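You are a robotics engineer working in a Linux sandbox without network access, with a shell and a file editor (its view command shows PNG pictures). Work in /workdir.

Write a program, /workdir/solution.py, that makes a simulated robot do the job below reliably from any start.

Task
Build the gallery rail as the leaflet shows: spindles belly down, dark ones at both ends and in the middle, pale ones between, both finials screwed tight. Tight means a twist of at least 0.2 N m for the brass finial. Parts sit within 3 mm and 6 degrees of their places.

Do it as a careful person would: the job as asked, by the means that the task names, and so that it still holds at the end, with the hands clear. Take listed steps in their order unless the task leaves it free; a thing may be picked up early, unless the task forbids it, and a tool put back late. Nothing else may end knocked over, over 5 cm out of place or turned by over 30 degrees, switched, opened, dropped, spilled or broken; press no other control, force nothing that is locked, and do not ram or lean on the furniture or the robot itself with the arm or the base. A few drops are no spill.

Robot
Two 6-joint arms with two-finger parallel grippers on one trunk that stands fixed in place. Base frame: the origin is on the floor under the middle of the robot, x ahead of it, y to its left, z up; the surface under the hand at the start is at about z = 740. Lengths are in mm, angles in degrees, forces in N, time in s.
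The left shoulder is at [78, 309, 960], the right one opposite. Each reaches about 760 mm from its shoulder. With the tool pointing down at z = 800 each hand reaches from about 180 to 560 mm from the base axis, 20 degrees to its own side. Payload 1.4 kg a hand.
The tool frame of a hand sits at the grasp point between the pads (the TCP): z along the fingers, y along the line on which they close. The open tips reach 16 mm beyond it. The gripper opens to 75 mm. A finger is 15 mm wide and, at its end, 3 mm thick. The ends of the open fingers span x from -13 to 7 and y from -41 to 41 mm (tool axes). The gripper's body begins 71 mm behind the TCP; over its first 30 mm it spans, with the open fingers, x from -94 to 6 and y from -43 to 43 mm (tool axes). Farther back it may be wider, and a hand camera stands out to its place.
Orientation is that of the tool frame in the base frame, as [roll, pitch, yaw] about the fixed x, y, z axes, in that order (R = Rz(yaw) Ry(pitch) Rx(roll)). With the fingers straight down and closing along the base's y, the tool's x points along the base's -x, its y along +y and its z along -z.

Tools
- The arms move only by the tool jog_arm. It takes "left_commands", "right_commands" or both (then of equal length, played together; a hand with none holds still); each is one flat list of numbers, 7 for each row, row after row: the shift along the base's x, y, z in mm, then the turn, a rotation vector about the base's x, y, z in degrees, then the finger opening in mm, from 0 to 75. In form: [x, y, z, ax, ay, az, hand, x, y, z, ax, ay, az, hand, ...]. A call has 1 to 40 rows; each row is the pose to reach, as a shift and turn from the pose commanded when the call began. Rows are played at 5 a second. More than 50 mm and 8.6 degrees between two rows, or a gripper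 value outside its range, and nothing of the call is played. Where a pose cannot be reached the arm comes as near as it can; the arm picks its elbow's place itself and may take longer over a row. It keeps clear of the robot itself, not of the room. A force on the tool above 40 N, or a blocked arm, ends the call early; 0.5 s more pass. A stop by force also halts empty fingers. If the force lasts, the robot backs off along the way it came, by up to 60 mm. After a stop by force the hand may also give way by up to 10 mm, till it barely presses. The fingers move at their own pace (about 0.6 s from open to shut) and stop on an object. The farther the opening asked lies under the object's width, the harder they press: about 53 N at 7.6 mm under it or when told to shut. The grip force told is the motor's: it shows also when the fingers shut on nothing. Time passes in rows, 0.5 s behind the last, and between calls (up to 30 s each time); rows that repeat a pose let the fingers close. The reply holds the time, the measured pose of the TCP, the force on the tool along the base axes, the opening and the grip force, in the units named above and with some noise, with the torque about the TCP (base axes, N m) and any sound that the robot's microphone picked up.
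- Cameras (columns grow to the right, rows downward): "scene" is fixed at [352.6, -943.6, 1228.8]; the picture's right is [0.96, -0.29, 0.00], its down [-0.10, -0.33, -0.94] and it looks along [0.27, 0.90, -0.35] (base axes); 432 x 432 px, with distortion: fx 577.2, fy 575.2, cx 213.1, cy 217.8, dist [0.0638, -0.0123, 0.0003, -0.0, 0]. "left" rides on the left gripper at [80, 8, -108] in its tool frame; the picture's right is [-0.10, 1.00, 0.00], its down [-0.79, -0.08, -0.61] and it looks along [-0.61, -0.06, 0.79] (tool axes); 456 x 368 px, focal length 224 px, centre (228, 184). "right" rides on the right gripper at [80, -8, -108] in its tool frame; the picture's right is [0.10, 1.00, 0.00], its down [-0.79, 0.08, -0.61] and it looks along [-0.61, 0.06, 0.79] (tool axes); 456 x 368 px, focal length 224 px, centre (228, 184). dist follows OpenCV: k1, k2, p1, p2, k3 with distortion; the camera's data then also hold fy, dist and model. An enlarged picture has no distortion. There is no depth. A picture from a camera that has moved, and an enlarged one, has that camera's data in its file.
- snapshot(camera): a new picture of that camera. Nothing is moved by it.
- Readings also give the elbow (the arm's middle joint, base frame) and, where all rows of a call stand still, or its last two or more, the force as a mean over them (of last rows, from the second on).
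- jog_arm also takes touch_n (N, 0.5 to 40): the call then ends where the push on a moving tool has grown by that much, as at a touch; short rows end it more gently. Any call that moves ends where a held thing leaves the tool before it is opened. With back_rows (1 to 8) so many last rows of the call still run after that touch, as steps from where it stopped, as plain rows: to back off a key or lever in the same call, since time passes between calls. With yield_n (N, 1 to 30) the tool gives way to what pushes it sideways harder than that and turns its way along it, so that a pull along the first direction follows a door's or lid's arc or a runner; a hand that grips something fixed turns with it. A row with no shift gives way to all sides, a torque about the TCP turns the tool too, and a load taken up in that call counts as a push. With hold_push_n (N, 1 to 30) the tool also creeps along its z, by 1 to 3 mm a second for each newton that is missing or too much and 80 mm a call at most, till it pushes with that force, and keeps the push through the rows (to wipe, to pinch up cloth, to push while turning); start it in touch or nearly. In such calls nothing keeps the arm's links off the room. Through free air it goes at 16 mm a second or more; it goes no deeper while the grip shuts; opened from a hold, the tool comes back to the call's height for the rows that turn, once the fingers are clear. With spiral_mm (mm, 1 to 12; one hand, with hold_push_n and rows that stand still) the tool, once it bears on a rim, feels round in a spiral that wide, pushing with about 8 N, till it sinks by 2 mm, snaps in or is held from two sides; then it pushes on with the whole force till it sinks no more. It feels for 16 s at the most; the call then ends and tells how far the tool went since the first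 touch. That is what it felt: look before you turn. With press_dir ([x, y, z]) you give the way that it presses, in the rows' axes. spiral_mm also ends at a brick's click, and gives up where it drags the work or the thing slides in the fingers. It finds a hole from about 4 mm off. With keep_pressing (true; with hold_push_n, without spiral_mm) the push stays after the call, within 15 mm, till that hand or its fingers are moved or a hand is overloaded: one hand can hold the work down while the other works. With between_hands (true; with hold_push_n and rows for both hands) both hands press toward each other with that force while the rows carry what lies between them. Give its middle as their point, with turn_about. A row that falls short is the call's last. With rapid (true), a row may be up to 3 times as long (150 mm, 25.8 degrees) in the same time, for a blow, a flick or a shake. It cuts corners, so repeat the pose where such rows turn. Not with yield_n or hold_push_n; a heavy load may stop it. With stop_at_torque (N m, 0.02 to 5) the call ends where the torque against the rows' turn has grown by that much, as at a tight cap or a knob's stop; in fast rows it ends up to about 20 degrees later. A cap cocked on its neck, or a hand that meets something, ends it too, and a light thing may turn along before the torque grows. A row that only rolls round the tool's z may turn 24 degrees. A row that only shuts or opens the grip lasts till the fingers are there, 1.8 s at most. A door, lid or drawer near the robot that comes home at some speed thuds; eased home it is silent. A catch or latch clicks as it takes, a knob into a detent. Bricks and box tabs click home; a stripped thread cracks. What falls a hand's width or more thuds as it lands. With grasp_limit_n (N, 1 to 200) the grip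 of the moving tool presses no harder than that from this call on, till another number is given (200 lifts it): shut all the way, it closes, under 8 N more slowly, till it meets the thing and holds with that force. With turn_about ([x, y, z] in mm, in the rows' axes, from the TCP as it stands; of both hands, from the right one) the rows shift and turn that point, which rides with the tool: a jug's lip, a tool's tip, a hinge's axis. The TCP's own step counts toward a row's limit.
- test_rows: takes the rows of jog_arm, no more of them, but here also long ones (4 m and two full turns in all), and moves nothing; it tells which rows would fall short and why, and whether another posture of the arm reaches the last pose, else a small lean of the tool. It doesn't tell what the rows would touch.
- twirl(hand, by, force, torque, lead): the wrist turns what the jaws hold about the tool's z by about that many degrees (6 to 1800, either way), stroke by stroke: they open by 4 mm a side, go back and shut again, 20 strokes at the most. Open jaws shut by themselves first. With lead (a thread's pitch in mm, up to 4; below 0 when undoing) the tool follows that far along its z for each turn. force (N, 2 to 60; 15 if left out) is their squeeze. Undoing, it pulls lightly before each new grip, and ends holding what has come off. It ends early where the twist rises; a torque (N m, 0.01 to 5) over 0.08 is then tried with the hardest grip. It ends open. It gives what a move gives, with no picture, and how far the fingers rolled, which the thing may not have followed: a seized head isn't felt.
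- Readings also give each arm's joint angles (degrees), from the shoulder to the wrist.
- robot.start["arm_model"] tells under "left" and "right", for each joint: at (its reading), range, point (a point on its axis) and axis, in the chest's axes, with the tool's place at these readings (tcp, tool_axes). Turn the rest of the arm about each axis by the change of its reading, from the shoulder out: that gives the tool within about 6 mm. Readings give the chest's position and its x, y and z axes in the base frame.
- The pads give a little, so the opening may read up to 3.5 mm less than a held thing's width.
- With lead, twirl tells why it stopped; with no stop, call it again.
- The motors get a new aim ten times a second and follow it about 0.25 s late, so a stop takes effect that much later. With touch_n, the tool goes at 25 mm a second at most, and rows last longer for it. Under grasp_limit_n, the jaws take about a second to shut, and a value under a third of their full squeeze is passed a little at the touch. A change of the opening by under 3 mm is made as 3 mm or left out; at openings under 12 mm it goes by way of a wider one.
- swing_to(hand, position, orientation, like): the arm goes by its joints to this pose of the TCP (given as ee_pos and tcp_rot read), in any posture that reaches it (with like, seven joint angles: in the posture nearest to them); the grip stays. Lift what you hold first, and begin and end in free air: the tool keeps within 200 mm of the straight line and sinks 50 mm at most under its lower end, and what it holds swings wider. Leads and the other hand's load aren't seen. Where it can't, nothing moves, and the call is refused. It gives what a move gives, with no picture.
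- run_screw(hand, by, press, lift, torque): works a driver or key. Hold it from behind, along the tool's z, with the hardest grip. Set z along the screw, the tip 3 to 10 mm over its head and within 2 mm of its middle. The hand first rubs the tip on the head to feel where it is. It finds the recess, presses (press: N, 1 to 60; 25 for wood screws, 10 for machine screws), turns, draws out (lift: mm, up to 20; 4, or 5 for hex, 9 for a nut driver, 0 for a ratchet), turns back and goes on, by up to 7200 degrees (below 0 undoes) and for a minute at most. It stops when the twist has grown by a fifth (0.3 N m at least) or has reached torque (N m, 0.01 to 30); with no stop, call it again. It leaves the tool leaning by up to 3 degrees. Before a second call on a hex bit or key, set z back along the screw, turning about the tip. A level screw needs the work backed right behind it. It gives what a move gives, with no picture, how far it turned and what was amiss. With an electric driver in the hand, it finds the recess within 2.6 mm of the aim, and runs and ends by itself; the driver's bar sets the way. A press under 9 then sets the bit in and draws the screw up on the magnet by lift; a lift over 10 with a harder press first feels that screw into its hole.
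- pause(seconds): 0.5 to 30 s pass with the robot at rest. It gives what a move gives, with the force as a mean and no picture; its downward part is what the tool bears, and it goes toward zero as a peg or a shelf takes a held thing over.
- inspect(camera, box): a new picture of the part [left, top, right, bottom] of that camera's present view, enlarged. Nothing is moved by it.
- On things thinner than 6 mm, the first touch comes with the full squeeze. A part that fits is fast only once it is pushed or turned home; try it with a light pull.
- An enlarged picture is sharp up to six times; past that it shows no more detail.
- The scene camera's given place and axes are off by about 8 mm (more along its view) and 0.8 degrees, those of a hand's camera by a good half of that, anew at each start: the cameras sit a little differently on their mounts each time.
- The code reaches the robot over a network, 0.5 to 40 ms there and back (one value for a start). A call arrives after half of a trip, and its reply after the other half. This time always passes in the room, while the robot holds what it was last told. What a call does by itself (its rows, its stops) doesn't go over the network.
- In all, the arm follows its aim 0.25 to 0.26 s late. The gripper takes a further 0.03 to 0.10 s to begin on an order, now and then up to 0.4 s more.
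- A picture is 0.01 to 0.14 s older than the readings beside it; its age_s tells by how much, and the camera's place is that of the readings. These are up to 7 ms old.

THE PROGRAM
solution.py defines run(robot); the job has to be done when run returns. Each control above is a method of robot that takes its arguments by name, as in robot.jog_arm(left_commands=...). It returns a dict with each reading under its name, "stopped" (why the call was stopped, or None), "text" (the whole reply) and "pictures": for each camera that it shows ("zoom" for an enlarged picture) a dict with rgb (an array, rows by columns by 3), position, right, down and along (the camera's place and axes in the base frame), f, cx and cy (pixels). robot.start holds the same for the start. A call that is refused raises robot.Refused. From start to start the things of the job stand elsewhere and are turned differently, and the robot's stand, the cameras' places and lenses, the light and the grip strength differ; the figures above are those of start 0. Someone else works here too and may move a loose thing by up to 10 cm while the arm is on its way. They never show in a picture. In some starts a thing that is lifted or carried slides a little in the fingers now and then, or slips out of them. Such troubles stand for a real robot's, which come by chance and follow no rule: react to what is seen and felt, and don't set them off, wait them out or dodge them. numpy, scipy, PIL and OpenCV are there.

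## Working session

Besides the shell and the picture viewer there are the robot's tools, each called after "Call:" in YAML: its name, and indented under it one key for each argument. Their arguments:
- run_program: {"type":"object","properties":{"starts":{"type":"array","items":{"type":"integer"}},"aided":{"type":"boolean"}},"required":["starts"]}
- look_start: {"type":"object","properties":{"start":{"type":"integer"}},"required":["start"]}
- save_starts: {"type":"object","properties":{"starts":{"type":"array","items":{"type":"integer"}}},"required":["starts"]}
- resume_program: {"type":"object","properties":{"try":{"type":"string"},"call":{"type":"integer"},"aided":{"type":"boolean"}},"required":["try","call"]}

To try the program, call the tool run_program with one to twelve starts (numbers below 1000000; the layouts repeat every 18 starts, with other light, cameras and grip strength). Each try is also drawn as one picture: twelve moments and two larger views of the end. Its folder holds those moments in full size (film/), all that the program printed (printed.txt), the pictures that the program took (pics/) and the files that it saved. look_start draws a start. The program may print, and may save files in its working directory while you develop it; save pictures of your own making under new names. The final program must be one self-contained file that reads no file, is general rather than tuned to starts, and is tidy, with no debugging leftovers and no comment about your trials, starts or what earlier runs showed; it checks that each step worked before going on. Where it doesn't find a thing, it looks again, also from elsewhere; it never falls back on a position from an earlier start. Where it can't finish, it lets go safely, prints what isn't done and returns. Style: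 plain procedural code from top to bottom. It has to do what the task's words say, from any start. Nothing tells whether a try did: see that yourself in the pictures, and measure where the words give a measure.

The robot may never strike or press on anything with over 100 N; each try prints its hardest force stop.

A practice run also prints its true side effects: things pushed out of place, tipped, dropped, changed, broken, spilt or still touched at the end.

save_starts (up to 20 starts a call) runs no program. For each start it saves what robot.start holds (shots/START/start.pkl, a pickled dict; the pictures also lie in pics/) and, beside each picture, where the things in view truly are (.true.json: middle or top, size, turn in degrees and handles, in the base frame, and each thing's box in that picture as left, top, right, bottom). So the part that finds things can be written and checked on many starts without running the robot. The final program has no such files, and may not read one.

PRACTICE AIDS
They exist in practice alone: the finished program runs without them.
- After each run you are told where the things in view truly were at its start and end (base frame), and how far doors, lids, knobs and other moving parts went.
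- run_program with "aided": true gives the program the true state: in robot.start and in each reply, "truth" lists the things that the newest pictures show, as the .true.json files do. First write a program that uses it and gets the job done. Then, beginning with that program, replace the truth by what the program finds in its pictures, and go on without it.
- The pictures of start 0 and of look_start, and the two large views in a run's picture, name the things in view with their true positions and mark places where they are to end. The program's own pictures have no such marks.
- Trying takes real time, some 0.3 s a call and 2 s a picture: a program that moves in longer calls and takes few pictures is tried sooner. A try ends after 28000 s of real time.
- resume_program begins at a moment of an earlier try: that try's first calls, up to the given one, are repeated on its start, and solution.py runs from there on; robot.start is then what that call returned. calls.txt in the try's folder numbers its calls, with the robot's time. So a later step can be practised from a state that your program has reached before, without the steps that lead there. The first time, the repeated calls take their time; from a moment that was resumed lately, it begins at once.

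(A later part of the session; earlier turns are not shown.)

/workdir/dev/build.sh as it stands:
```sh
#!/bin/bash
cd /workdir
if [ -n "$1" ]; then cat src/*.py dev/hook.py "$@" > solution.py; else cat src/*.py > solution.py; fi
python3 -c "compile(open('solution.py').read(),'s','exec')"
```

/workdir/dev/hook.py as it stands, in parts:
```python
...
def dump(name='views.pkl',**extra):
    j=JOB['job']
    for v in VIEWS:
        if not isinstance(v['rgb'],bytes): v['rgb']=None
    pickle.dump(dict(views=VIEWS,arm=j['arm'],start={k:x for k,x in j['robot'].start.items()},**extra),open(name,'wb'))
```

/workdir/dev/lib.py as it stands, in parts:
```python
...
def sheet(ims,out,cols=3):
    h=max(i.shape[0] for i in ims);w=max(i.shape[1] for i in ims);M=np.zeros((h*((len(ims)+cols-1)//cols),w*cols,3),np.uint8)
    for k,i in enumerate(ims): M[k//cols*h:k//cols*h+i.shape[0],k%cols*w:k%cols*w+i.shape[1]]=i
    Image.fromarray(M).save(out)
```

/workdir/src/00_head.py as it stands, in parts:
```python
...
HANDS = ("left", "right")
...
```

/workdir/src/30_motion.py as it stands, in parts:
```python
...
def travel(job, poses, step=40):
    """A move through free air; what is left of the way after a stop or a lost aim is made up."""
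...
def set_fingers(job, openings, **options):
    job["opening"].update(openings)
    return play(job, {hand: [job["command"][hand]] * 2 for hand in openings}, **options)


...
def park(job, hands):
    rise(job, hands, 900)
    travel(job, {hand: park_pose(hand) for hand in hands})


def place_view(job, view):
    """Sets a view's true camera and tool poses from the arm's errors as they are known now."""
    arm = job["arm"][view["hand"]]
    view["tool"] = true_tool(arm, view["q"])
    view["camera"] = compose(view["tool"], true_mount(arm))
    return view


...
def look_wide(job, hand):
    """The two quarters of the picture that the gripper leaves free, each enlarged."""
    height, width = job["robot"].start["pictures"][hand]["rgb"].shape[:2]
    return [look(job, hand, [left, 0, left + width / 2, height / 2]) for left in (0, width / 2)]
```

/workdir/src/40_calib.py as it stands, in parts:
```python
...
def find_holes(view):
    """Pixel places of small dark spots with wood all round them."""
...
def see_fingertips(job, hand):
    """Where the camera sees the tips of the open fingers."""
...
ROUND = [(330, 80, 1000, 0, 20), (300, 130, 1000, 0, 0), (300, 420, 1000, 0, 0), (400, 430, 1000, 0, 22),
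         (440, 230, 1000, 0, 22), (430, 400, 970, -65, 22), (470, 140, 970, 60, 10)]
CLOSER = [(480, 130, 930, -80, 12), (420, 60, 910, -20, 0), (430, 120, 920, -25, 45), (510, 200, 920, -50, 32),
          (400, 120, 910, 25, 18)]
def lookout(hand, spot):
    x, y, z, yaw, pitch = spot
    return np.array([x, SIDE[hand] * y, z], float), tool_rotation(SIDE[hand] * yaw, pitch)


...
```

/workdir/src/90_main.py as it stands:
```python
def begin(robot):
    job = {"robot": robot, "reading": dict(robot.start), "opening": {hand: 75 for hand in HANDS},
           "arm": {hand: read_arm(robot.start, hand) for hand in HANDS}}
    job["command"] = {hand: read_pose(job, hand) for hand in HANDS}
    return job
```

```bash
cd /workdir && cat src/40_calib.py src/90_main.py dev/hook.py dev/e4.py dev/lib.py dev/mont.py
```

```text
# ---------------------------------------------------------------- colours and holes

def tints(view):
    """Each pixel's log ratios red/green and red/blue, beyond those of the table's top."""
    if "tints" not in view:
        log = np.log(cv2.GaussianBlur(view["rgb"].astype(np.float32), (0, 0), 1.0) + 6)
        ratios = log[..., :1] - log[..., 1:]
        rows, columns = np.mgrid[4:log.shape[0]:8, 4:log.shape[1]:8].reshape(2, -1)
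        ground = on_plane(view, np.c_[columns, rows], TABLE)
        table = (free_mask(view)[rows, columns] > 0) & (np.abs(ground[:, :2] - [460, 0]) < [230, 560]).all(1)
        found = ratios[rows, columns][table | (table.sum() < 60)]
        view["tints"] = ratios - np.median(found[found[:, 1] <= np.percentile(found[:, 1], 75)], axis=0)
    return view["tints"]


def ramp(values, low, high):
    return np.clip((values - low) / (high - low), 0, 1).astype(np.float32)


def colour_map(view, colour):
    """How much (0 to 1) each pixel looks like any wood, the red wood, the blocks' wood or brass."""
    if ("colour", colour) not in view:
        red, warm = np.moveaxis(tints(view), -1, 0)
        hue = red / np.maximum(warm, 0.1)
        view["colour", colour] = free_mask(view) * {
            "wood": lambda: ramp(warm, 0.25, 0.45),
            "red": lambda: ramp(warm, 0.3, 0.5) * ramp(hue, 0.38, 0.46),
            "tan": lambda: ramp(warm, 0.3, 0.5) * ramp(hue, 0.48, 0.41) * ramp(hue, 0.2, 0.28),
            "brass": lambda: ramp(warm, 0.6, 1.0) * ramp(hue, 0.32, 0.24)}[colour]()
    return view["colour", colour]


def find_holes(view):
    """Pixel places of small dark spots with wood all round them."""
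    red = cv2.GaussianBlur(view["rgb"][..., 0].astype(np.float32), (0, 0), 0.8)
    ground = cv2.morphologyEx(red, cv2.MORPH_CLOSE, cv2.getStructuringElement(cv2.MORPH_ELLIPSE, (33, 33)))
    labels, _ = ndimage.label(red < 0.65 * ground)
    wood, spots = colour_map(view, "wood"), []
    for label, box in enumerate(ndimage.find_objects(labels), 1):
        if any(part.start < 4 or part.stop > size - 4 for part, size in zip(box, red.shape)):
            continue
        box = tuple(slice(part.start - 4, part.stop + 4) for part in box)
        spot = labels[box] == label
        if not 5 <= spot.sum() < 900:
            continue
        wide = ndimage.binary_dilation(spot, iterations=2)
        ring = ndimage.binary_dilation(wide, iterations=2) & ~wide
        light = np.median(red[box][ring])
        if wood[box][ring].mean() > 0.9 and red[box][spot].min() < 0.58 * light:
            weight = ramp(red[box], 0.85 * light, 0.5 * light) * wide
            spots.append((np.mgrid[box] * weight).sum((1, 2))[::-1] / weight.sum())
    return np.array(spots).reshape(-1, 2)


def board_pose(place):
    """The pose of a board that lies on the table at (x, y, heading)."""
    return np.array([place[0], place[1], TABLE]), yawed(place[2])


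def on_board(kind, pose, along, across=0.0):
    """Points on a board's top."""
    along, across = np.broadcast_arrays(np.asarray(along, float), across)
    return pose[0] + np.stack([along, across, np.full(along.shape, BOARD[kind][2])], -1) @ pose[1].T


def colour_at(views, colour, points):
    """The mean of a colour at points over the views that show them, and whether any does."""
    pixels = [project(view, points)[0] for view in views]
    seen = sum(sample(free_mask(view), p) for view, p in zip(views, pixels))
    return sum(sample(colour_map(view, colour), p) for view, p in zip(views, pixels)) / np.maximum(seen, 0.5), seen > 0.5


def hole_rows(points):
    """Rows of evenly spaced points: for each the points' numbers and their steps along the row."""
    rows = []
    for i, j in itertools.combinations(range(len(points)), 2):
        if not 0.8 < np.linalg.norm(points[j] - points[i]) / PITCH < 1.25 or any({i, j} <= set(r[0]) for r in rows):
            continue
        row = {0: i, 1: j}
        for way in (1, -1):
            for _ in range(9):
                last, before = sorted(row)[::-way][:2]
                pace = (points[row[last]] - points[row[before]]) / abs(last - before)
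                misses = [np.linalg.norm(points - points[row[last]] - n * pace, axis=1) / (2 + 2 * n) for n in (1, 2, 3)]
                n = next((n for n, miss in enumerate(misses) if miss.min() < 1), None)
                if n is None:
                    break
                row[last + way * (n + 1)] = int(misses[n].argmin())
        if len(row) >= 4:
            rows.append((list(row.values()), np.array(list(row))))
    return rows


def name_holes(views, expected, doubt):
    """Tells which holes of which rail the views from one place show: {rail: (rays, places along it, rail's place)}."""
    spots = [find_holes(view) for view in views]
    rays = np.vstack([(p - view["centre"]) / view["f"] for view, p in zip(views, spots)])
    points = np.vstack([on_plane(view, p, TABLE + 16) for view, p in zip(views, spots)])
    named = {}
    for members, steps in hole_rows(points):
        pace, origin = np.polyfit(steps, points[members], 1)
        if pace[1] < 0:
            pace, steps = -pace, -steps
        scale, guesses = np.linalg.norm(pace) / PITCH, []
        for kind, last in (("bottom", 3.5), ("top", 4.5)):
            half = BOARD[kind][1] / 2
            along, across = np.meshgrid(np.arange(-329, 330, 14.0), [-half - 9, -half + 5, half - 5, half + 9])
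            inside = (np.abs(along) < RAIL_LENGTH / 2) & (np.abs(across) < half)
            for middle in np.arange(steps.max() - last, steps.min() + last + 0.1):
                place = np.r_[(origin + middle * pace)[:2], heading(pace)]
                wood, seen = colour_at(views, "red", on_board(kind, board_pose(place), along * scale, across * scale))
                score = (np.where(inside, wood - 1, -wood) * seen).sum()
                if kind in expected:
                    score -= min((np.linalg.norm(place[:2] - expected[kind][:2]) / doubt) ** 2, 12)
                guesses.append((score / max(seen.sum(), 1), score, kind, (steps - middle) * PITCH, place))
        guesses.sort(key=lambda guess: -guess[1])
        if guesses and guesses[0][0] > -0.25 and all(guesses[0][1] > guess[1] + 2.5 for guess in guesses[1:]):
            _, _, kind, along, place = guesses[0]
            if len(members) > len(named.get(kind, [[]])[0]):
                named[kind] = rays[members], along, place
    return named


# ---------------------------------------------------------------- calibration

def error_motions(arm, view, points):
    """How points seem to move, for the camera, with each of the arm's errors."""
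    base = base_error(arm)
    _, pivots, axes = forward(arm, view["q"] + joint_errors(arm, view["q"]))
    pivots, axes = base[0] + pivots @ base[1].T, axes @ base[1].T
    eye, camera_axes = view["camera"][0], view["camera"][1].T

    def swing(axis, pivot):
        return np.radians(np.cross(axis, points - pivot))

    joints = [swing(axis, pivot) for axis, pivot in zip(axes, pivots)]
    return -np.array(joints + [joints[i + 1] * torque for i, torque in enumerate(gravity_torques(arm, view["q"]))]
                     + [way + 0 * points for way in np.eye(3)] + [swing(axis, pivots[0]) for axis in np.eye(3)[:2]]
                     + [way + 0 * points for way in camera_axes] + [swing(axis, eye) for axis in camera_axes])


def ray_rates(view, points, moves):
    """The rays to points, and their change with each of the moves."""
    local, moves = (points - view["camera"][0]) @ view["camera"][1], moves @ view["camera"][1]
    rays = local[:, :2] / local[:, 2:]
    return rays.ravel(), ((moves[..., :2] - moves[..., 2:] * rays) / local[:, 2:]).reshape(len(moves), -1).T


def solve_errors(job, sightings, tips, places):
    """Adjusts both arms' errors and the rails' places to all the holes and fingertips seen."""
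    count, rails = len(ERROR_MEAN), list(places)
    first = {"left": 0, "right": count, **{kind: 2 * count + 3 * i for i, kind in enumerate(rails)}}
    spread = np.r_[ERROR_SPREAD, ERROR_SPREAD, [100, 100, 30] * len(rails)]
    play_of_joints = np.array([0.08, 0.03, 0.04, 0.06, 0.07, 0.07])
    for round_ in range(7):
        normal = np.diag(spread ** -2.0)
        right = np.r_[np.concatenate([ERROR_MEAN - job["arm"][hand]["errors"] for hand in HANDS]), [0] * 3 * len(rails)] / spread ** 2
        for view, named in sightings + tips:
            arm, own = job["arm"][view["hand"]], slice(first[view["hand"]], first[view["hand"]] + count)
            place_view(job, view)
            misses, rates = [], []
            for kind, (rays, where, _) in named.items():
                points = (on_board(kind, board_pose(places[kind]), where) if kind in places
                          else view["tool"][0] + where @ view["tool"][1].T)
                moves = np.zeros((len(spread), *points.shape))
                moves[own] = error_motions(arm, view, points)
                if kind in places:
                    moves[first[kind]:first[kind] + 2] = np.eye(3)[:2, None]
                    moves[first[kind] + 2] = np.radians(np.cross(UP, points - board_pose(places[kind])[0]))
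                else:
                    moves[own][:15] = 0
                predicted, rate = ray_rates(view, points, moves)
                misses.append(rays.ravel() - predicted)
                rates.append(rate)
            miss, rate = np.concatenate(misses), np.vstack(rates)
            loose = rate[:, own][:, :6] * play_of_joints
            weight = np.linalg.inv(np.diag(0.0008 ** 2 + (miss * (0.1 if round_ < 3 else 0.5)) ** 2) + loose @ loose.T)
            normal += rate.T @ weight @ rate
            right += rate.T @ weight @ miss
            view["miss"] = np.median(np.abs(miss))
        step = np.linalg.solve(normal, right)
        for hand in HANDS:
            job["arm"][hand]["errors"] += step[first[hand]:first[hand] + count]
        for kind in rails:
            places[kind] = places[kind] + step[first[kind]:first[kind] + 3]


def see_fingertips(job, hand):
    """Where the camera sees the tips of the open fingers."""
    tips = []
    for side in (-1, 1):
        tool, tip = here(job, hand), np.array([[5, side * 39.2, 15.5]])
        view = look_at(job, hand, tool[0] + (tip - [0, 0, 6]) @ tool[1].T, 22)
        fitted, share, _ = fit_outline([view], side, view["tool"], [slide(way, 6, 11) for way in view["camera"][1].T[:2]])
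        if share > 0.65:
            ray = (project(view, fitted[0] + tip @ fitted[1].T)[0] - view["centre"]) / view["f"]
            tips.append((view, {"finger": (ray, tip, None)}))
    return tips


# Tool poses (x, y, z, yaw, pitch) of the left hand for looking round; the right hand's are mirrored.
ROUND = [(330, 80, 1000, 0, 20), (300, 130, 1000, 0, 0), (300, 420, 1000, 0, 0), (400, 430, 1000, 0, 22),
         (440, 230, 1000, 0, 22), (430, 400, 970, -65, 22), (470, 140, 970, 60, 10)]
CLOSER = [(480, 130, 930, -80, 12), (420, 60, 910, -20, 0), (430, 120, 920, -25, 45), (510, 200, 920, -50, 32),
          (400, 120, 910, 25, 18)]


def lookout(hand, spot):
    x, y, z, yaw, pitch = spot
    return np.array([x, SIDE[hand] * y, z], float), tool_rotation(SIDE[hand] * yaw, pitch)


def calibrate(job):
    """Finds each arm's errors from pictures of the rails' holes and of its fingertips. Gives the views taken."""
    sightings, tips, places, views = [], [], {}, []
    for hand in HANDS:
        tips += see_fingertips(job, hand)
        for spot in ROUND + CLOSER:
            job["opening"][hand] = 75 if spot in CLOSER[1:3] else 0
            travel(job, {hand: lookout(hand, spot)})
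            if job["opening"][hand]:
                set_fingers(job, {hand: 75})
                tips += see_fingertips(job, hand)
            pair = look_wide(job, hand)
            views += pair
            known = sum(view["hand"] == hand for view, _ in sightings)
            named = name_holes(pair, places, 50 if known == 0 else 20 if known < 3 else 12)
            if named:
                sightings.append((pair[0], named))
                places = {**{kind: place for kind, (_, _, place) in named.items()}, **places}
                solve_errors(job, sightings, tips, places)
        job["opening"][hand] = 75
        park(job, [hand])
    job["places"] = places
    return [place_view(job, view) for view in views]


def begin(robot):
    job = {"robot": robot, "reading": dict(robot.start), "opening": {hand: 75 for hand in HANDS},
           "arm": {hand: read_arm(robot.start, hand) for hand in HANDS}}
    job["command"] = {hand: read_pose(job, hand) for hand in HANDS}
    return job



# ======== dev hooks
import pickle,time,traceback
np.set_printoptions(precision=2,suppress=True,linewidth=200)
_OUT=open('out.txt','w'); VIEWS=[]; JOB={}
def log(*a):
    j=JOB.get('job'); print('[%5.0f c%d v%d]'%(j['reading']['time_s'] if j else 0,JOB.get('calls',0),len(VIEWS)),*a,file=_OUT,flush=True)
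class Counted:
    def __init__(s,r): s.r=r; s.start=r.start; s.Refused=r.Refused
    def __getattr__(s,n):
        def f(**k):
            JOB['calls']=JOB.get('calls',0)+1
            r=getattr(s.r,n)(**k)
            if r.get('truth'): JOB['truth']=r['truth']
            extra=[l for l in r['text'].split('\n') if not l.startswith(('left_','right_','chest','time_s','taken','left joints','right joints')) and 'times; it has' not in l]
            if extra or r.get('stopped'): log('   <',n,r.get('stopped'),'|'.join(extra))
            return r
        return f
_begin=begin
def begin(robot):
    JOB['job']=_begin(Counted(robot)); return JOB['job']
_look=look
def look(job,hand,box=None):
    v=_look(job,hand,box); v['n']=len(VIEWS); v['call']=JOB['calls']; VIEWS.append({k:x for k,x in v.items()}); return v
def dump(name='views.pkl',**extra):
    j=JOB['job']
    for v in VIEWS:
        if not isinstance(v['rgb'],bytes): v['rgb']=None
    pickle.dump(dict(views=VIEWS,arm=j['arm'],start={k:x for k,x in j['robot'].start.items()},**extra),open(name,'wb'))
def run(robot):
    job=begin(robot)
    park(job,HANDS)
    _nh=name_holes
    def nh(views,e,d):
        r=_nh(views,e,d); log({k:(len(x[0]),x[2]) for k,x in r.items()}); return r
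    calibrate.__globals__['name_holes']=nh
    t=time.time()
    try:
        views=calibrate(job)
    finally:
        log(time.time()-t,time.process_time(),job.get('places'))
        for h in HANDS: log(job['arm'][h]['errors'])
    log(np.array([v['miss']*224 for v in views if 'miss' in v]))
    dump(survey=[v['n'] for v in views],places=job['places'])
import glob,pickle,sys,time
for _f in sorted(glob.glob('/workdir/src/*.py')): exec(compile(open(_f).read(),_f,'exec'))
from PIL import Image
np.set_printoptions(precision=2,suppress=True,linewidth=170)
def draw(view,items,scale=2,others=()):
    im=cv2.resize(np.ascontiguousarray(view['rgb']),None,fx=scale,fy=scale,interpolation=cv2.INTER_CUBIC)
    for k,(kind,pose) in enumerate(items):
        pts,_=visible_outline(view,kind,pose,others)
        for u in project(view,pts)[0]: cv2.circle(im,tuple(int(x) for x in np.round(((u+.5)*scale-.5)*16)),12,[(0,255,0),(255,0,255),(0,255,255),(255,255,0)][k%4],-1,cv2.LINE_AA,4)
    return im
def sheet(ims,out,cols=3):
    h=max(i.shape[0] for i in ims);w=max(i.shape[1] for i in ims);M=np.zeros((h*((len(ims)+cols-1)//cols),w*cols,3),np.uint8)
    for k,i in enumerate(ims): M[k//cols*h:k//cols*h+i.shape[0],k%cols*w:k%cols*w+i.shape[1]]=i
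    Image.fromarray(M).save(out)
import sys,numpy as np
from PIL import Image,ImageDraw
def mont(files,out,cols=3,scale=1,label=True):
    ims=[Image.open(f).convert('RGB') if isinstance(f,str) else Image.fromarray(f) for f in files]
    ims=[i.resize((int(i.width*scale),int(i.height*scale)),Image.LANCZOS) if scale!=1 else i for i in ims]
    w=max(i.width for i in ims);h=max(i.height for i in ims)
    rows=(len(ims)+cols-1)//cols
    M=Image.new('RGB',(w*cols,h*rows))
    for k,i in enumerate(ims):
        if label and isinstance(files[k],str):
            ImageDraw.Draw(i).text((2,2),files[k].split('/')[-1],fill=(255,255,0))
        M.paste(i,((k%cols)*w,(k//cols)*h))
    M.save(out)
if __name__=='__main__':
    mont(sys.argv[4:],sys.argv[1],int(sys.argv[2]),float(sys.argv[3]))
```

View /workdir/start0/pics/000_scene.png

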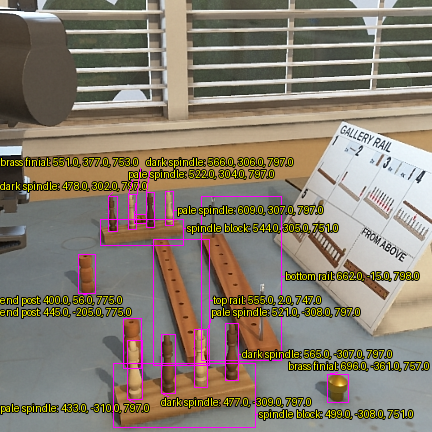

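```bash
cd /workdir && sed -i 's/(470, 140, 970, 60, 10)/(470, 140, 970, 60, 18)/' src/40_calib.py && cat dev/t2.py && python3 dev/t2.py; cat shots/0/pics/*scene.true.json | head -c 2500; ls shots/0/pics
```

```text
exec(open('dev/lib.py').read())
st=pickle.load(open('shots/0/start.pkl','rb'))
for h in HANDS:
    a=read_arm(st,h)
    for p in [lookout(h,s) for s in ROUND+CLOSER]+[park_pose(h)]: print(h,p[0],*joints_for(a,p))
left [ 330.   80. 1000.] [ 40.83   9.52  88.42  65.76 102.99  39.07] 22.23769283069859
left [ 300.  130. 1000.] [30.9  12.69 85.13 81.42 90.   30.89] 6.580439701172324
left [ 300.  420. 1000.] [-22.89   7.66  91.19  80.44  90.   -22.9 ] 7.558636653161415
left [ 400.  430. 1000.] [-22.19   9.78  88.71  60.05  81.83 -20.72] 27.951534864293357
left [ 440.  230. 1000.] [11.05 14.24 83.31 59.82 94.14 10.26] 28.181260093450767
left [430. 400. 970.] [-18.3   22.92  77.28  76.24  68.05 -82.79] 11.762838941513664
left [470. 140. 970.] [ 22.55  39.21  51.56  85.83 107.94  82.17] 2.165957249856703
left [480. 130. 930.] [ 22.93  41.71  56.53  74.11  79.9  -56.5 ] 13.890559894615507
left [420.  60. 910.] [32.43 50.05 47.47 81.44 90.   12.42] 6.557944979033209
left [430. 120. 920.] [ 26.18   4.44 122.54   6.95  90.84   0.83] 52.455735085708966
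left [510. 200. 920.] [  8.32  26.97  85.69  41.19  69.28 -37.06] 46.81102165608779
left [400. 120. 910.] [ 29.05  21.32  93.26  53.67 104.56  52.66] 34.329572213232126
left [ 270.  440. 1000.] [-30.92   4.62  94.62  80.08  90.   -15.93] 7.921284651499207
right [ 330.  -80. 1000.] [ 40.83   9.54  88.38  65.79 102.98  39.07] 22.21158480459259
right [ 300. -130. 1000.] [30.89 12.71 85.1  81.44 90.   30.88] 6.5596512537704115
right [ 300. -420. 1000.] [-22.89   7.67  91.17  80.46  90.   -22.9 ] 7.54290828344412
right [ 400. -430. 1000.] [-22.19   9.79  88.69  60.07  81.82 -20.73] 27.92676613393256
right [ 440. -230. 1000.] [11.04 14.25 83.28 59.85 94.13 10.25] 28.153099805373678
right [ 430. -400.  970.] [-18.32  22.92  77.27  76.26  68.05 -82.8 ] 11.744754409949593
right [ 470. -140.  970.] [ 22.55  39.25  51.48  85.88 107.93  82.16] 2.1203171281284767
right [ 480. -130.  930.] [ 22.92  41.71  56.52  74.13  79.9  -56.51] 13.86982771689533
right [420. -60. 910.] [32.42 50.08 47.41 81.48 90.   12.42] 6.5165538828873935
right [ 430. -120.  920.] [ 26.18   4.43 122.53   6.99  90.83   0.83] 52.47184577643226
right [ 510. -200.  920.] [  8.32  26.96  85.68  41.21  69.27 -37.06] 46.78879109018009
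right [ 400. -120.  910.] [ 29.04  21.34  93.22  53.7  104.56  52.66] 34.29933375170106
right [ 270. -440. 1000.] [-30.93   4.63  94.6   80.09  90.   -15.93] 7.907069558697074
{"time_s": 0.0, "things": [{"name": "bottom rail", "centre": [662.0, -15.0, 798.0], "size": [470.0, 50.0, 115.0], "yaw": -96.0, "tilt": 0, "foot_top_z": [740.0, 855.0], "box": [201, 196, 281, 360]}, {"name": "top rail", "centre": [555.0, 2.0, 747.0], "size": [470.0, 32.0, 14.0], "yaw": -94.0, "tilt": 0, "foot_top_z": [740.0, 754.0], "box": [153, 239, 209, 365]}, {"name": "end post", "centre": [400.0, 56.0, 775.0], "size": [24.0, 24.0, 70.0], "yaw": 37.0, "tilt": 0, "foot_top_z": [740.0, 810.0], "box": [78, 254, 95, 293]}, {"name": "end post", "centre": [445.0, -205.0, 775.0], "size": [24.0, 24.0, 70.0], "yaw": 162.0, "tilt": 0, "foot_top_z": [740.0, 810.0], "box": [123, 318, 141, 368]}, {"name": "dark spindle", "centre": [478.0, 302.0, 797.0], "size": [18.0, 18.0, 94.0], "yaw": -88.0, "tilt": 0, "foot_top_z": [750.0, 844.0], "box": [108, 196, 117, 231]}, {"name": "pale spindle", "centre": [522.0, 304.0, 797.0], "size": [18.0, 18.0, 94.0], "yaw": -88.0, "tilt": 0, "foot_top_z": [750.0, 844.0], "box": [128, 194, 136, 229]}, {"name": "pale spindle", "centre": [521.0, -308.0, 797.0], "size": [18.0, 18.0, 94.0], "yaw": -89.0, "tilt": 0, "foot_top_z": [750.0, 844.0], "box": [194, 329, 207, 387]}, {"name": "dark spindle", "centre": [477.0, -309.0, 797.0], "size": [18.0, 18.0, 94.0], "yaw": -89.0, "tilt": 0, "foot_top_z": [750.0, 844.0], "box": [161, 334, 175, 393]}, {"name": "dark spindle", "centre": [566.0, 306.0, 797.0], "size": [18.0, 18.0, 94.0], "yaw": -88.0, "tilt": 0, "foot_top_z": [750.0, 844.0], "box": [146, 192, 154, 227]}, {"name": "pale spindle", "centre": [433.0, -310.0, 797.0], "size": [18.0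, 18.0, 94.0], "yaw": -89.0, "tilt": 0, "foot_top_z": [750.0, 844.0], "box": [127, 340, 142, 399]}, {"name": "pale spindle", "centre": [609.0, 307.0, 797.0], "size": [18.0, 18.0, 94.0], "yaw": -88.0, "tilt": 0, "foot_top_z": [750.0, 844.0], "box": [165, 191, 173, 225]}, {"name": "dark spindle", "centre": [565.0, -307.0, 797.0], "size": [18.0, 18.0, 94.0], "yaw": -89.0, "tilt": 0, "foot_top_z": [750.0, 844.0], "box": [225, 323, 238, 380]}, {"name": "brass finial", "centre": [551.0, 377.0, 753.0], "size": [26.0, 26.0, 35.0], "yaw": 33.0, "tilt": 92, "foot_top_z": [739.0, 767.0], "box": [134, 214, 146, 223]}, {"name": "brass finial", "centre": [696.0, -361.0, 757.0], "size": [26.0, 26.0, 35.0], "yaw": -68.0, "tilt": 0, "foot_top_z": [740.0, 775.0], "box": [327, 374, 348, 402]}, {"name": "spindle block", "centre": [544.0, 305.0, 751.0], "size": [56.0, 180.0, 22.0], "000_left.json
000_left.png
000_left.true.json
000_right.json
000_right.png
000_right.true.json
000_scene.json
000_scene.png
000_scene.true.json
```

```bash
cd /workdir && sed -i 's/(470, 140, 970, 60, 18)/(420, 170, 970, 55, 22)/' src/40_calib.py && python3 dev/t2.py | sed -n 7p && dev/build.sh dev/e4.py
```

```text
left [420. 170. 970.] [ 23.01  21.65  79.11  73.55 111.61  77.09] 14.447859437505073
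```

Call:
run_program:
  starts: [0,5,7]

```text
start 0: the program ran to its end; ended at 76 s after 91 calls; force stops 0; side effects: none; picture: runs/010_start0/film.png
truly, at the start (base frame, mm): bottom rail middle [662.0, -15.0, 798.0], turned -96.0 degrees; top rail middle [555.0, 2.0, 747.0], turned -94.0 degrees; end post middle [400.0, 56.0, 775.0], turned 37.0 degrees; end post middle [445.0, -205.0, 775.0], turned 162.0 degrees; dark spindle middle [478.0, 302.0, 797.0], turned -88.0 degrees; pale spindle middle [522.0, 304.0, 797.0], turned -88.0 degrees; pale spindle middle [521.0, -308.0, 797.0], turned -89.0 degrees; dark spindle middle [477.0, -309.0, 797.0], turned -89.0 degrees; dark spindle middle [566.0, 306.0, 797.0], turned -88.0 degrees; pale spindle middle [433.0, -310.0, 797.0], turned -89.0 degrees; pale spindle middle [609.0, 307.0, 797.0], turned -88.0 degrees; dark spindle middle [565.0, -307.0, 797.0], turned -89.0 degrees; brass finial middle [551.0, 377.0, 753.0], turned 33.0 degrees; brass finial middle [696.0, -361.0, 757.0], turned -68.0 degrees; spindle block middle [544.0, 305.0, 751.0], turned -88.0 degrees; spindle block middle [499.0, -308.0, 751.0], turned -89.0 degrees
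truly, at the end (base frame, mm): bottom rail middle [662.0, -15.0, 798.0], turned -96.0 degrees; top rail middle [555.0, 2.0, 747.0], turned -94.0 degrees; end post middle [400.0, 56.0, 775.0], turned 37.0 degrees; end post middle [445.0, -205.0, 775.0], turned 162.0 degrees; dark spindle middle [478.0, 302.0, 797.0], turned -88.0 degrees; pale spindle middle [522.0, 304.0, 797.0], turned -88.0 degrees; pale spindle middle [521.0, -308.0, 797.0], turned -89.0 degrees; dark spindle middle [477.0, -309.0, 797.0], turned -89.0 degrees; dark spindle middle [566.0, 306.0, 797.0], turned -88.0 degrees; pale spindle middle [433.0, -310.0, 797.0], turned -89.0 degrees; pale spindle middle [609.0, 307.0, 797.0], turned -88.0 degrees; dark spindle middle [565.0, -307.0, 797.0], turned -89.0 degrees; brass finial middle [551.0, 377.0, 753.0], turned 33.0 degrees; brass finial middle [696.0, -361.0, 757.0], turned -68.0 degrees; spindle block middle [499.0, -308.0, 751.0], turned -89.0 degrees; spindle block middle [544.0, 305.0, 751.0], turned -88.0 degrees

start 5: the program ran to its end; ended at 77 s after 91 calls; force stops 0; side effects: none; picture: runs/010_start5/film.png
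truly, at the start (base frame, mm): bottom rail middle [636.0, 22.0, 798.0], turned -93.0 degrees; top rail middle [445.0, 35.0, 747.0], turned -83.0 degrees; end post middle [523.0, 159.0, 775.0], turned 108.0 degrees; end post middle [524.0, -44.0, 775.0], turned -75.0 degrees; dark spindle middle [448.0, 346.0, 797.0], turned -98.0 degrees; pale spindle middle [492.0, 341.0, 797.0], turned -98.0 degrees; pale spindle middle [549.0, -269.0, 797.0], turned -89.0 degrees; dark spindle middle [505.0, -270.0, 797.0], turned -89.0 degrees; dark spindle middle [536.0, 335.0, 797.0], turned -98.0 degrees; pale spindle middle [461.0, -272.0, 797.0], turned -89.0 degrees; pale spindle middle [579.0, 329.0, 797.0], turned -98.0 degrees; dark spindle middle [593.0, -268.0, 797.0], turned -89.0 degrees; brass finial middle [442.0, 410.0, 753.0], turned 179.0 degrees; brass finial middle [400.0, -296.0, 757.0], turned -62.0 degrees; spindle block middle [514.0, 338.0, 751.0], turned -98.0 degrees; spindle block middle [527.0, -270.0, 751.0], turned -89.0 degrees
truly, at the end (base frame, mm): bottom rail middle [636.0, 22.0, 798.0], turned -93.0 degrees; top rail middle [445.0, 35.0, 747.0], turned -83.0 degrees; end post middle [523.0, 159.0, 775.0], turned 108.0 degrees; end post middle [524.0, -44.0, 775.0], turned -75.0 degrees; dark spindle middle [448.0, 346.0, 797.0], turned -98.0 degrees; pale spindle middle [492.0, 341.0, 797.0], turned -98.0 degrees; pale spindle middle [549.0, -269.0, 797.0], turned -89.0 degrees; dark spindle middle [505.0, -270.0, 797.0], turned -89.0 degrees; dark spindle middle [536.0, 335.0, 797.0], turned -98.0 degrees; pale spindle middle [461.0, -272.0, 797.0], turned -89.0 degrees; pale spindle middle [579.0, 329.0, 797.0], turned -98.0 degrees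; dark spindle middle [593.0, -268.0, 797.0], turned -89.0 degrees; brass finial middle [442.0, 410.0, 753.0], turned 179.0 degrees; brass finial middle [400.0, -296.0, 757.0], turned -62.0 degrees; spindle block middle [514.0, 338.0, 751.0], turned -98.0 degrees; spindle block middle [527.0, -270.0, 751.0], turned -89.0 degrees

start 7: the program ran to its end; ended at 78 s after 91 calls; force stops 0; side effects: none; picture: runs/010_start7/film.png
truly, at the start (base frame, mm): bottom rail middle [599.0, -46.0, 798.0], turned -96.0 degrees; top rail middle [435.0, -55.0, 747.0], turned -89.0 degrees; end post middle [505.0, 189.0, 775.0], turned -50.0 degrees; end post middle [365.0, -156.0, 775.0], turned 176.0 degrees; dark spindle middle [522.0, 255.0, 797.0], turned -85.0 degrees; pale spindle middle [566.0, 259.0, 797.0], turned -85.0 degrees; pale spindle middle [581.0, -352.0, 797.0], turned -96.0 degrees; dark spindle middle [538.0, -347.0, 797.0], turned -96.0 degrees; dark spindle middle [609.0, 263.0, 797.0], turned -85.0 degrees; pale spindle middle [494.0, -343.0, 797.0], turned -96.0 degrees; pale spindle middle [653.0, 267.0, 797.0], turned -85.0 degrees; dark spindle middle [625.0, -357.0, 797.0], turned -96.0 degrees; brass finial middle [499.0, 374.0, 757.0], turned -56.0 degrees; brass finial middle [507.0, -430.0, 757.0], turned -89.0 degrees; spindle block middle [588.0, 261.0, 751.0], turned -85.0 degrees; spindle block middle [560.0, -350.0, 751.0], turned -96.0 degrees
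truly, at the end (base frame, mm): bottom rail middle [599.0, -46.0, 798.0], turned -96.0 degrees; top rail middle [435.0, -55.0, 747.0], turned -89.0 degrees; end post middle [505.0, 189.0, 775.0], turned -50.0 degrees; end post middle [365.0, -156.0, 775.0], turned 176.0 degrees; dark spindle middle [522.0, 255.0, 797.0], turned -85.0 degrees; pale spindle middle [566.0, 259.0, 797.0], turned -85.0 degrees; pale spindle middle [581.0, -352.0, 797.0], turned -96.0 degrees; dark spindle middle [538.0, -347.0, 797.0], turned -96.0 degrees; dark spindle middle [609.0, 263.0, 797.0], turned -85.0 degrees; pale spindle middle [494.0, -343.0, 797.0], turned -96.0 degrees; pale spindle middle [653.0, 267.0, 797.0], turned -85.0 degrees; dark spindle middle [625.0, -357.0, 797.0], turned -96.0 degrees; brass finial middle [499.0, 374.0, 757.0], turned -56.0 degrees; brass finial middle [507.0, -430.0, 757.0], turned -89.0 degrees; spindle block middle [560.0, -350.0, 751.0], turned -96.0 degrees
```

```bash
cd /workdir && for s in 0 5 7; do cat runs/010_start$s/out.txt; done; ls runs/010_start0/pics | head -20; head -20 runs/010_start0/calls.txt | cut -c1-150
```

```text
[    4 c6 v4] {}
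[    6 c9 v6] {}
[    8 c12 v8] {}
[    9 c15 v10] {'top': (5, array([566.34, 104.21,  87.57])), 'bottom': (6, array([671.9 ,  -8.48,  85.59]))}
[   11 c18 v12] {'top': (8, array([563.07, 100.49,  87.92])), 'bottom': (8, array([671.46, -11.11,  86.03]))}
[   14 c21 v14] {}
[   19 c24 v16] {'top': (4, array([556.85,  94.5 ,  85.46]))}
[   24 c27 v18] {'top': (5, array([555.48,  93.45,  85.35]))}
[   27 c33 v22] {}
[   30 c39 v26] {}
[   32 c42 v28] {'top': (10, array([547.86,   2.48,  85.64]))}
[   35 c45 v30] {}
[   41 c51 v34] {}
[   43 c54 v36] {}
[   45 c57 v38] {}
[   46 c60 v40] {'top': (5, array([565.17,   4.13,  87.16]))}
[   48 c63 v42] {'top': (7, array([508.95,  22.73,  82.65]))}
[   52 c66 v44] {}
[   56 c69 v46] {}
[   61 c72 v48] {'top': (6, array([529.65,  24.99,  83.72])), 'bottom': (5, array([621.67, -84.19,  82.7 ]))}
[   65 c78 v52] {}
[   68 c84 v56] {}
[   70 c87 v58] {'top': (7, array([541.8 ,  41.06,  84.75]))}
[   73 c90 v60] {}
[   76 c91 v60] 61.6684365272522 3.766731962 {'top': array([543.94,  44.09,  84.92]), 'bottom': array([639.64, -67.41,  83.21])}
[   76 c91 v60] [  1.25   0.29  -1.21   1.92  -1.05  -1.72   0.05   0.03   0.32   0.68  -5.35 -39.67   3.57  -0.13   0.3    0.51  -1.03  -3.27   0.36   0.82   0.2 ]
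[   76 c91 v60] [  0.83  -0.29   0.07   3.6    1.35   1.74   0.01   0.05   0.34   0.46   5.34  39.67  -1.48   0.09  -0.05  -1.8   -0.07 -10.9    0.47  -0.64   0.2 ]
[   76 c91 v60] [ 0.39  0.33  0.22  0.23 32.52  0.56  0.22  0.19  0.18]
[    5 c6 v4] {'top': (10, array([436.44,  22.68,  97.88])), 'bottom': (6, array([631.1 ,  10.06,  89.13]))}
[    7 c9 v6] {'top': (8, array([437.22,  38.87,  96.77]))}
[    9 c12 v8] {'top': (5, array([438.61,  41.4 ,  96.67]))}
[   10 c15 v10] {'bottom': (6, array([633.25,  23.16,  86.75]))}
[   12 c18 v12] {'bottom': (8, array([632.19,  25.13,  86.88]))}
[   15 c21 v14] {'top': (5, array([441.77,  35.87,  96.98]))}
[   20 c24 v16] {}
[   25 c27 v18] {'top': (5, array([439.75,  37.38,  96.76])), 'bottom': (5, array([631.49,  22.56,  87.17]))}
[   28 c33 v22] {'top': (8, array([438.74,  37.38,  96.75]))}
[   31 c39 v26] {'top': (5, array([439.42,  38.56,  96.85]))}
[   33 c42 v28] {'top': (7, array([439.37,  39.63,  96.92]))}
[   36 c45 v30] {'top': (7, array([438.71,  38.1 ,  96.79]))}
[   42 c51 v34] {'top': (9, array([436.34,  38.63,  96.89]))}
[   44 c54 v36] {'top': (9, array([440.69,  33.22,  96.72]))}
[   46 c57 v38] {}
[   48 c60 v40] {}
[   50 c63 v42] {'top': (5, array([438.5 ,  28.84,  96.89])), 'bottom': (8, array([631.76,  19.92,  87.21]))}
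[   53 c66 v44] {}
[   57 c69 v46] {}
[   62 c72 v48] {'bottom': (5, array([629.14,  25.42,  86.75])), 'top': (6, array([437.68,  35.3 ,  96.68]))}
[   66 c78 v52] {'top': (9, array([438.78,  33.87,  96.76]))}
[   69 c84 v56] {'top': (7, array([441.25,  32.18,  96.46]))}
[   71 c87 v58] {'top': (9, array([439.89,  31.08,  96.69]))}
[   74 c90 v60] {'top': (6, array([439.97,  34.63,  96.7 ]))}
[   77 c91 v60] 62.57633113861084 5.589601681 {'top': array([439.97,  34.64,  96.65]), 'bottom': array([631.17,  21.91,  86.76])}
[   77 c91 v60] [ 0.26 -0.2  -0.05  0.89  1.16  0.07  0.04  0.08  0.44  0.91  1.51 -1.29  0.81  0.19 -0.22  2.12  0.81  3.13  0.18 -0.22  0.27]
[   77 c91 v60] [ 0.33 -0.21  0.29 -0.17  1.26  0.89  0.06  0.05  0.43  0.74 -1.51  1.29  2.42 -0.12 -0.5   2.08 -2.15 -3.42  0.38 -0.27 -0.12]
[   77 c91 v60] [0.12 0.8  0.17 0.03 0.17 0.07 0.64 0.43 0.32 0.09 0.11 0.1  0.3  0.21 0.73 0.29 0.99 0.14 0.47]
[    4 c6 v4] {'top': (10, array([415.39, -10.55,  88.72]))}
[    6 c9 v6] {'top': (7, array([446.22, -49.76,  91.53]))}
[    8 c12 v8] {}
[    9 c15 v10] {}
[   11 c18 v12] {'top': (5, array([445.48, -58.01,  91.31]))}
[   14 c21 v14] {}
[   19 c24 v16] {}
[   24 c27 v18] {'top': (5, array([451.53, -60.32,  90.59]))}
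[   27 c33 v22] {'top': (7, array([450.2 , -59.73,  90.62]))}
[   30 c39 v26] {'top': (8, array([450.29, -57.23,  90.7 ]))}
[   32 c42 v28] {'top': (9, array([451.41, -57.8 ,  90.71]))}
[   36 c45 v30] {'top': (5, array([451.31, -58.96,  90.68]))}
[   42 c51 v34] {'top': (10, array([410.05, -69.59,  92.86]))}
[   43 c54 v36] {'top': (9, array([442.15, -62.08,  90.77]))}
[   46 c57 v38] {'top': (5, array([452.14, -52.38,  90.33]))}
[   48 c60 v40] {'top': (4, array([443.33, -60.87,  91.03]))}
[   50 c63 v42] {'top': (5, array([447.55, -60.19,  90.72]))}
[   53 c66 v44] {'top': (4, array([447.51, -61.94,  90.83]))}
[   58 c69 v46] {}
[   62 c72 v48] {'top': (5, array([449.91, -57.1 ,  90.91]))}
[   66 c78 v52] {'top': (10, array([448.29, -57.83,  90.93]))}
[   69 c84 v56] {'top': (5, array([451.98, -59.25,  90.95]))}
[   71 c87 v58] {'bottom': (5, array([616.94, -44.91,  83.87])), 'top': (6, array([449.5 , -59.25,  90.88]))}
[   75 c90 v60] {'top': (8, array([448.61, -59.  ,  90.74]))}
[   78 c91 v60] 64.5886607170105 5.485251465 {'top': array([448.98, -57.97,  90.84]), 'bottom': array([613.85, -48.94,  84.05])}
[   78 c91 v60] [-0.22 -0.3  -0.54 -4.32 -1.6  -0.59  0.06  0.03  0.27  0.66 -3.78  0.01  1.74  0.44 -0.06 -1.31 -0.87 -3.93  0.08  0.16 -0.19]
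[   78 c91 v60] [-0.39 -0.57  0.13 -3.21  0.56  0.92  0.06  0.1   0.46  1.03  3.78 -0.01  4.71 -0.16 -0.02 -0.89  3.78  2.81  0.36  0.04 -0.53]
[   78 c91 v60] [0.21 0.54 0.33 0.06 0.52 0.36 0.05 0.38 0.27 0.8  0.34 0.51 0.34 0.27 0.46 0.41 0.86 0.31 0.64]
000_left.json
000_left.png
000_right.json
000_right.png
000_scene.json
000_scene.png
002_zoom.json
002_zoom.png
003_zoom.json
003_zoom.png
005_zoom.json
005_zoom.png
006_zoom.json
006_zoom.png
009_zoom.json
009_zoom.png
010_zoom.json
010_zoom.png
012_zoom.json
012_zoom.png
1 1.2 s jog_arm
2 1.2 s inspect
3 1.3 s inspect
4 4.0 s jog_arm
5 4.1 s inspect
6 4.1 s inspect
7 5.5 s jog_arm
8 5.5 s inspect
9 5.5 s inspect
10 7.9 s jog_arm
11 8.0 s inspect
12 8.0 s inspect
13 9.4 s jog_arm
14 9.4 s inspect
15 9.4 s inspect
16 11.4 s jog_arm
17 11.4 s inspect
18 11.5 s inspect
19 14.3 s jog_arm
20 14.3 s inspect
```

```bash
cd /workdir && cat >> dev/lib.py <<'EOF'
import json,os
def load(run):
    """views (with images), data"""
    d=pickle.load(open(run+'/views.pkl','rb'))
    files=[f for f in sorted(glob.glob(run+'/pics/*.png'),key=lambda f:int(os.path.basename(f).split('_')[0])) if not os.path.basename(f).startswith('000_')]
    assert len(files)>=len(d['views']),(len(files),len(d['views']))
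    for v,f in zip(d['views'],files): v['file']=f
    d['job']={'arm':d['arm']}
    return d
def get(d,n,place=True):
    v=d['views'][n]
    if v.get('rgb') is None: v['rgb']=np.array(Image.open(v['file']).convert('RGB'))
    return place_view(d['job'],v) if place else v
def label(im,t):
    im=np.ascontiguousarray(im); cv2.putText(im,str(t),(3,14),0,.5,(255,255,0),1,cv2.LINE_AA); return im
EOF
cat > dev/c1.py <<'EOF'
exec(open('dev/lib.py').read())
d=load(sys.argv[1]); a,b=int(sys.argv[2]),int(sys.argv[3])
ims=[]
for n in range(a,b):
    v=get(d,n); im=v['rgb'].copy()
    for p in find_holes(v): cv2.circle(im,tuple(int(x) for x in p),12,(0,255,0),1)
    ims.append(cv2.resize(label(im,n),None,fx=.7,fy=.7,interpolation=cv2.INTER_AREA))
sheet(ims,'out/c1.png',6)
EOF
python3 dev/c1.py runs/010_start0 0 30
```

```text
(no output)
```

View /workdir/out/c1.png

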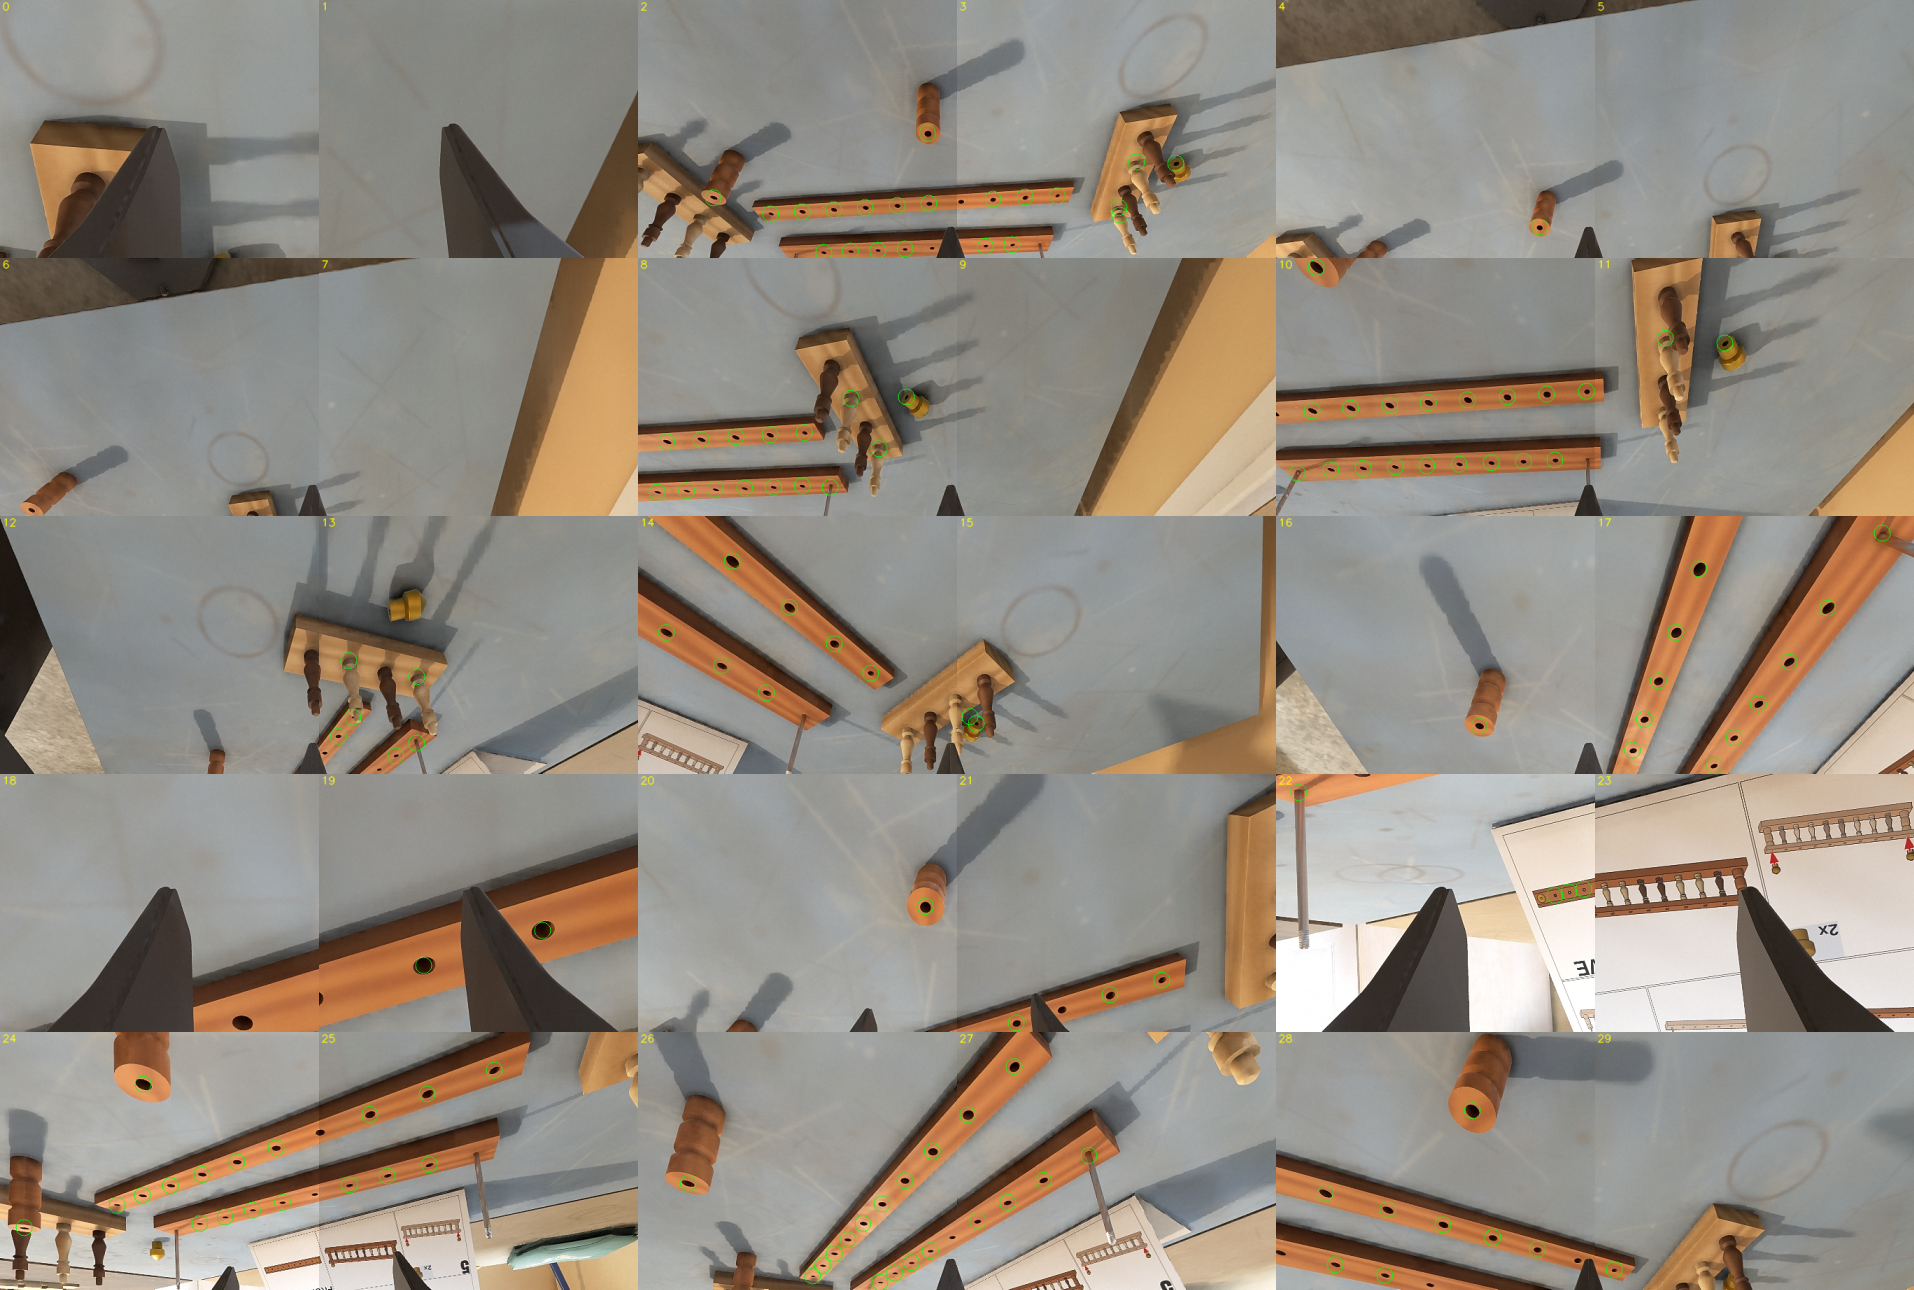

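```bash
cd /workdir && cat > dev/e5.py <<'EOF'
def run(robot):
    job=begin(robot)
    park(job,HANDS)
    groups=[];tips=[]
    for hand in HANDS:
        tips += see_fingertips(job, hand)
        for spot in ROUND + CLOSER:
            job["opening"][hand] = 75 if spot in CLOSER[1:3] else 0
            travel(job, {hand: lookout(hand, spot)})
            if job["opening"][hand]:
                set_fingers(job, {hand: 75})
                tips += see_fingertips(job, hand)
            groups.append([v['n'] for v in look_wide(job, hand)])
        job["opening"][hand] = 75
        park(job, [hand])
    dump(groups=groups,tips=[(v['n'],x) for v,x in tips])
EOF
dev/build.sh dev/e5.py
```

```text
(no output)
```

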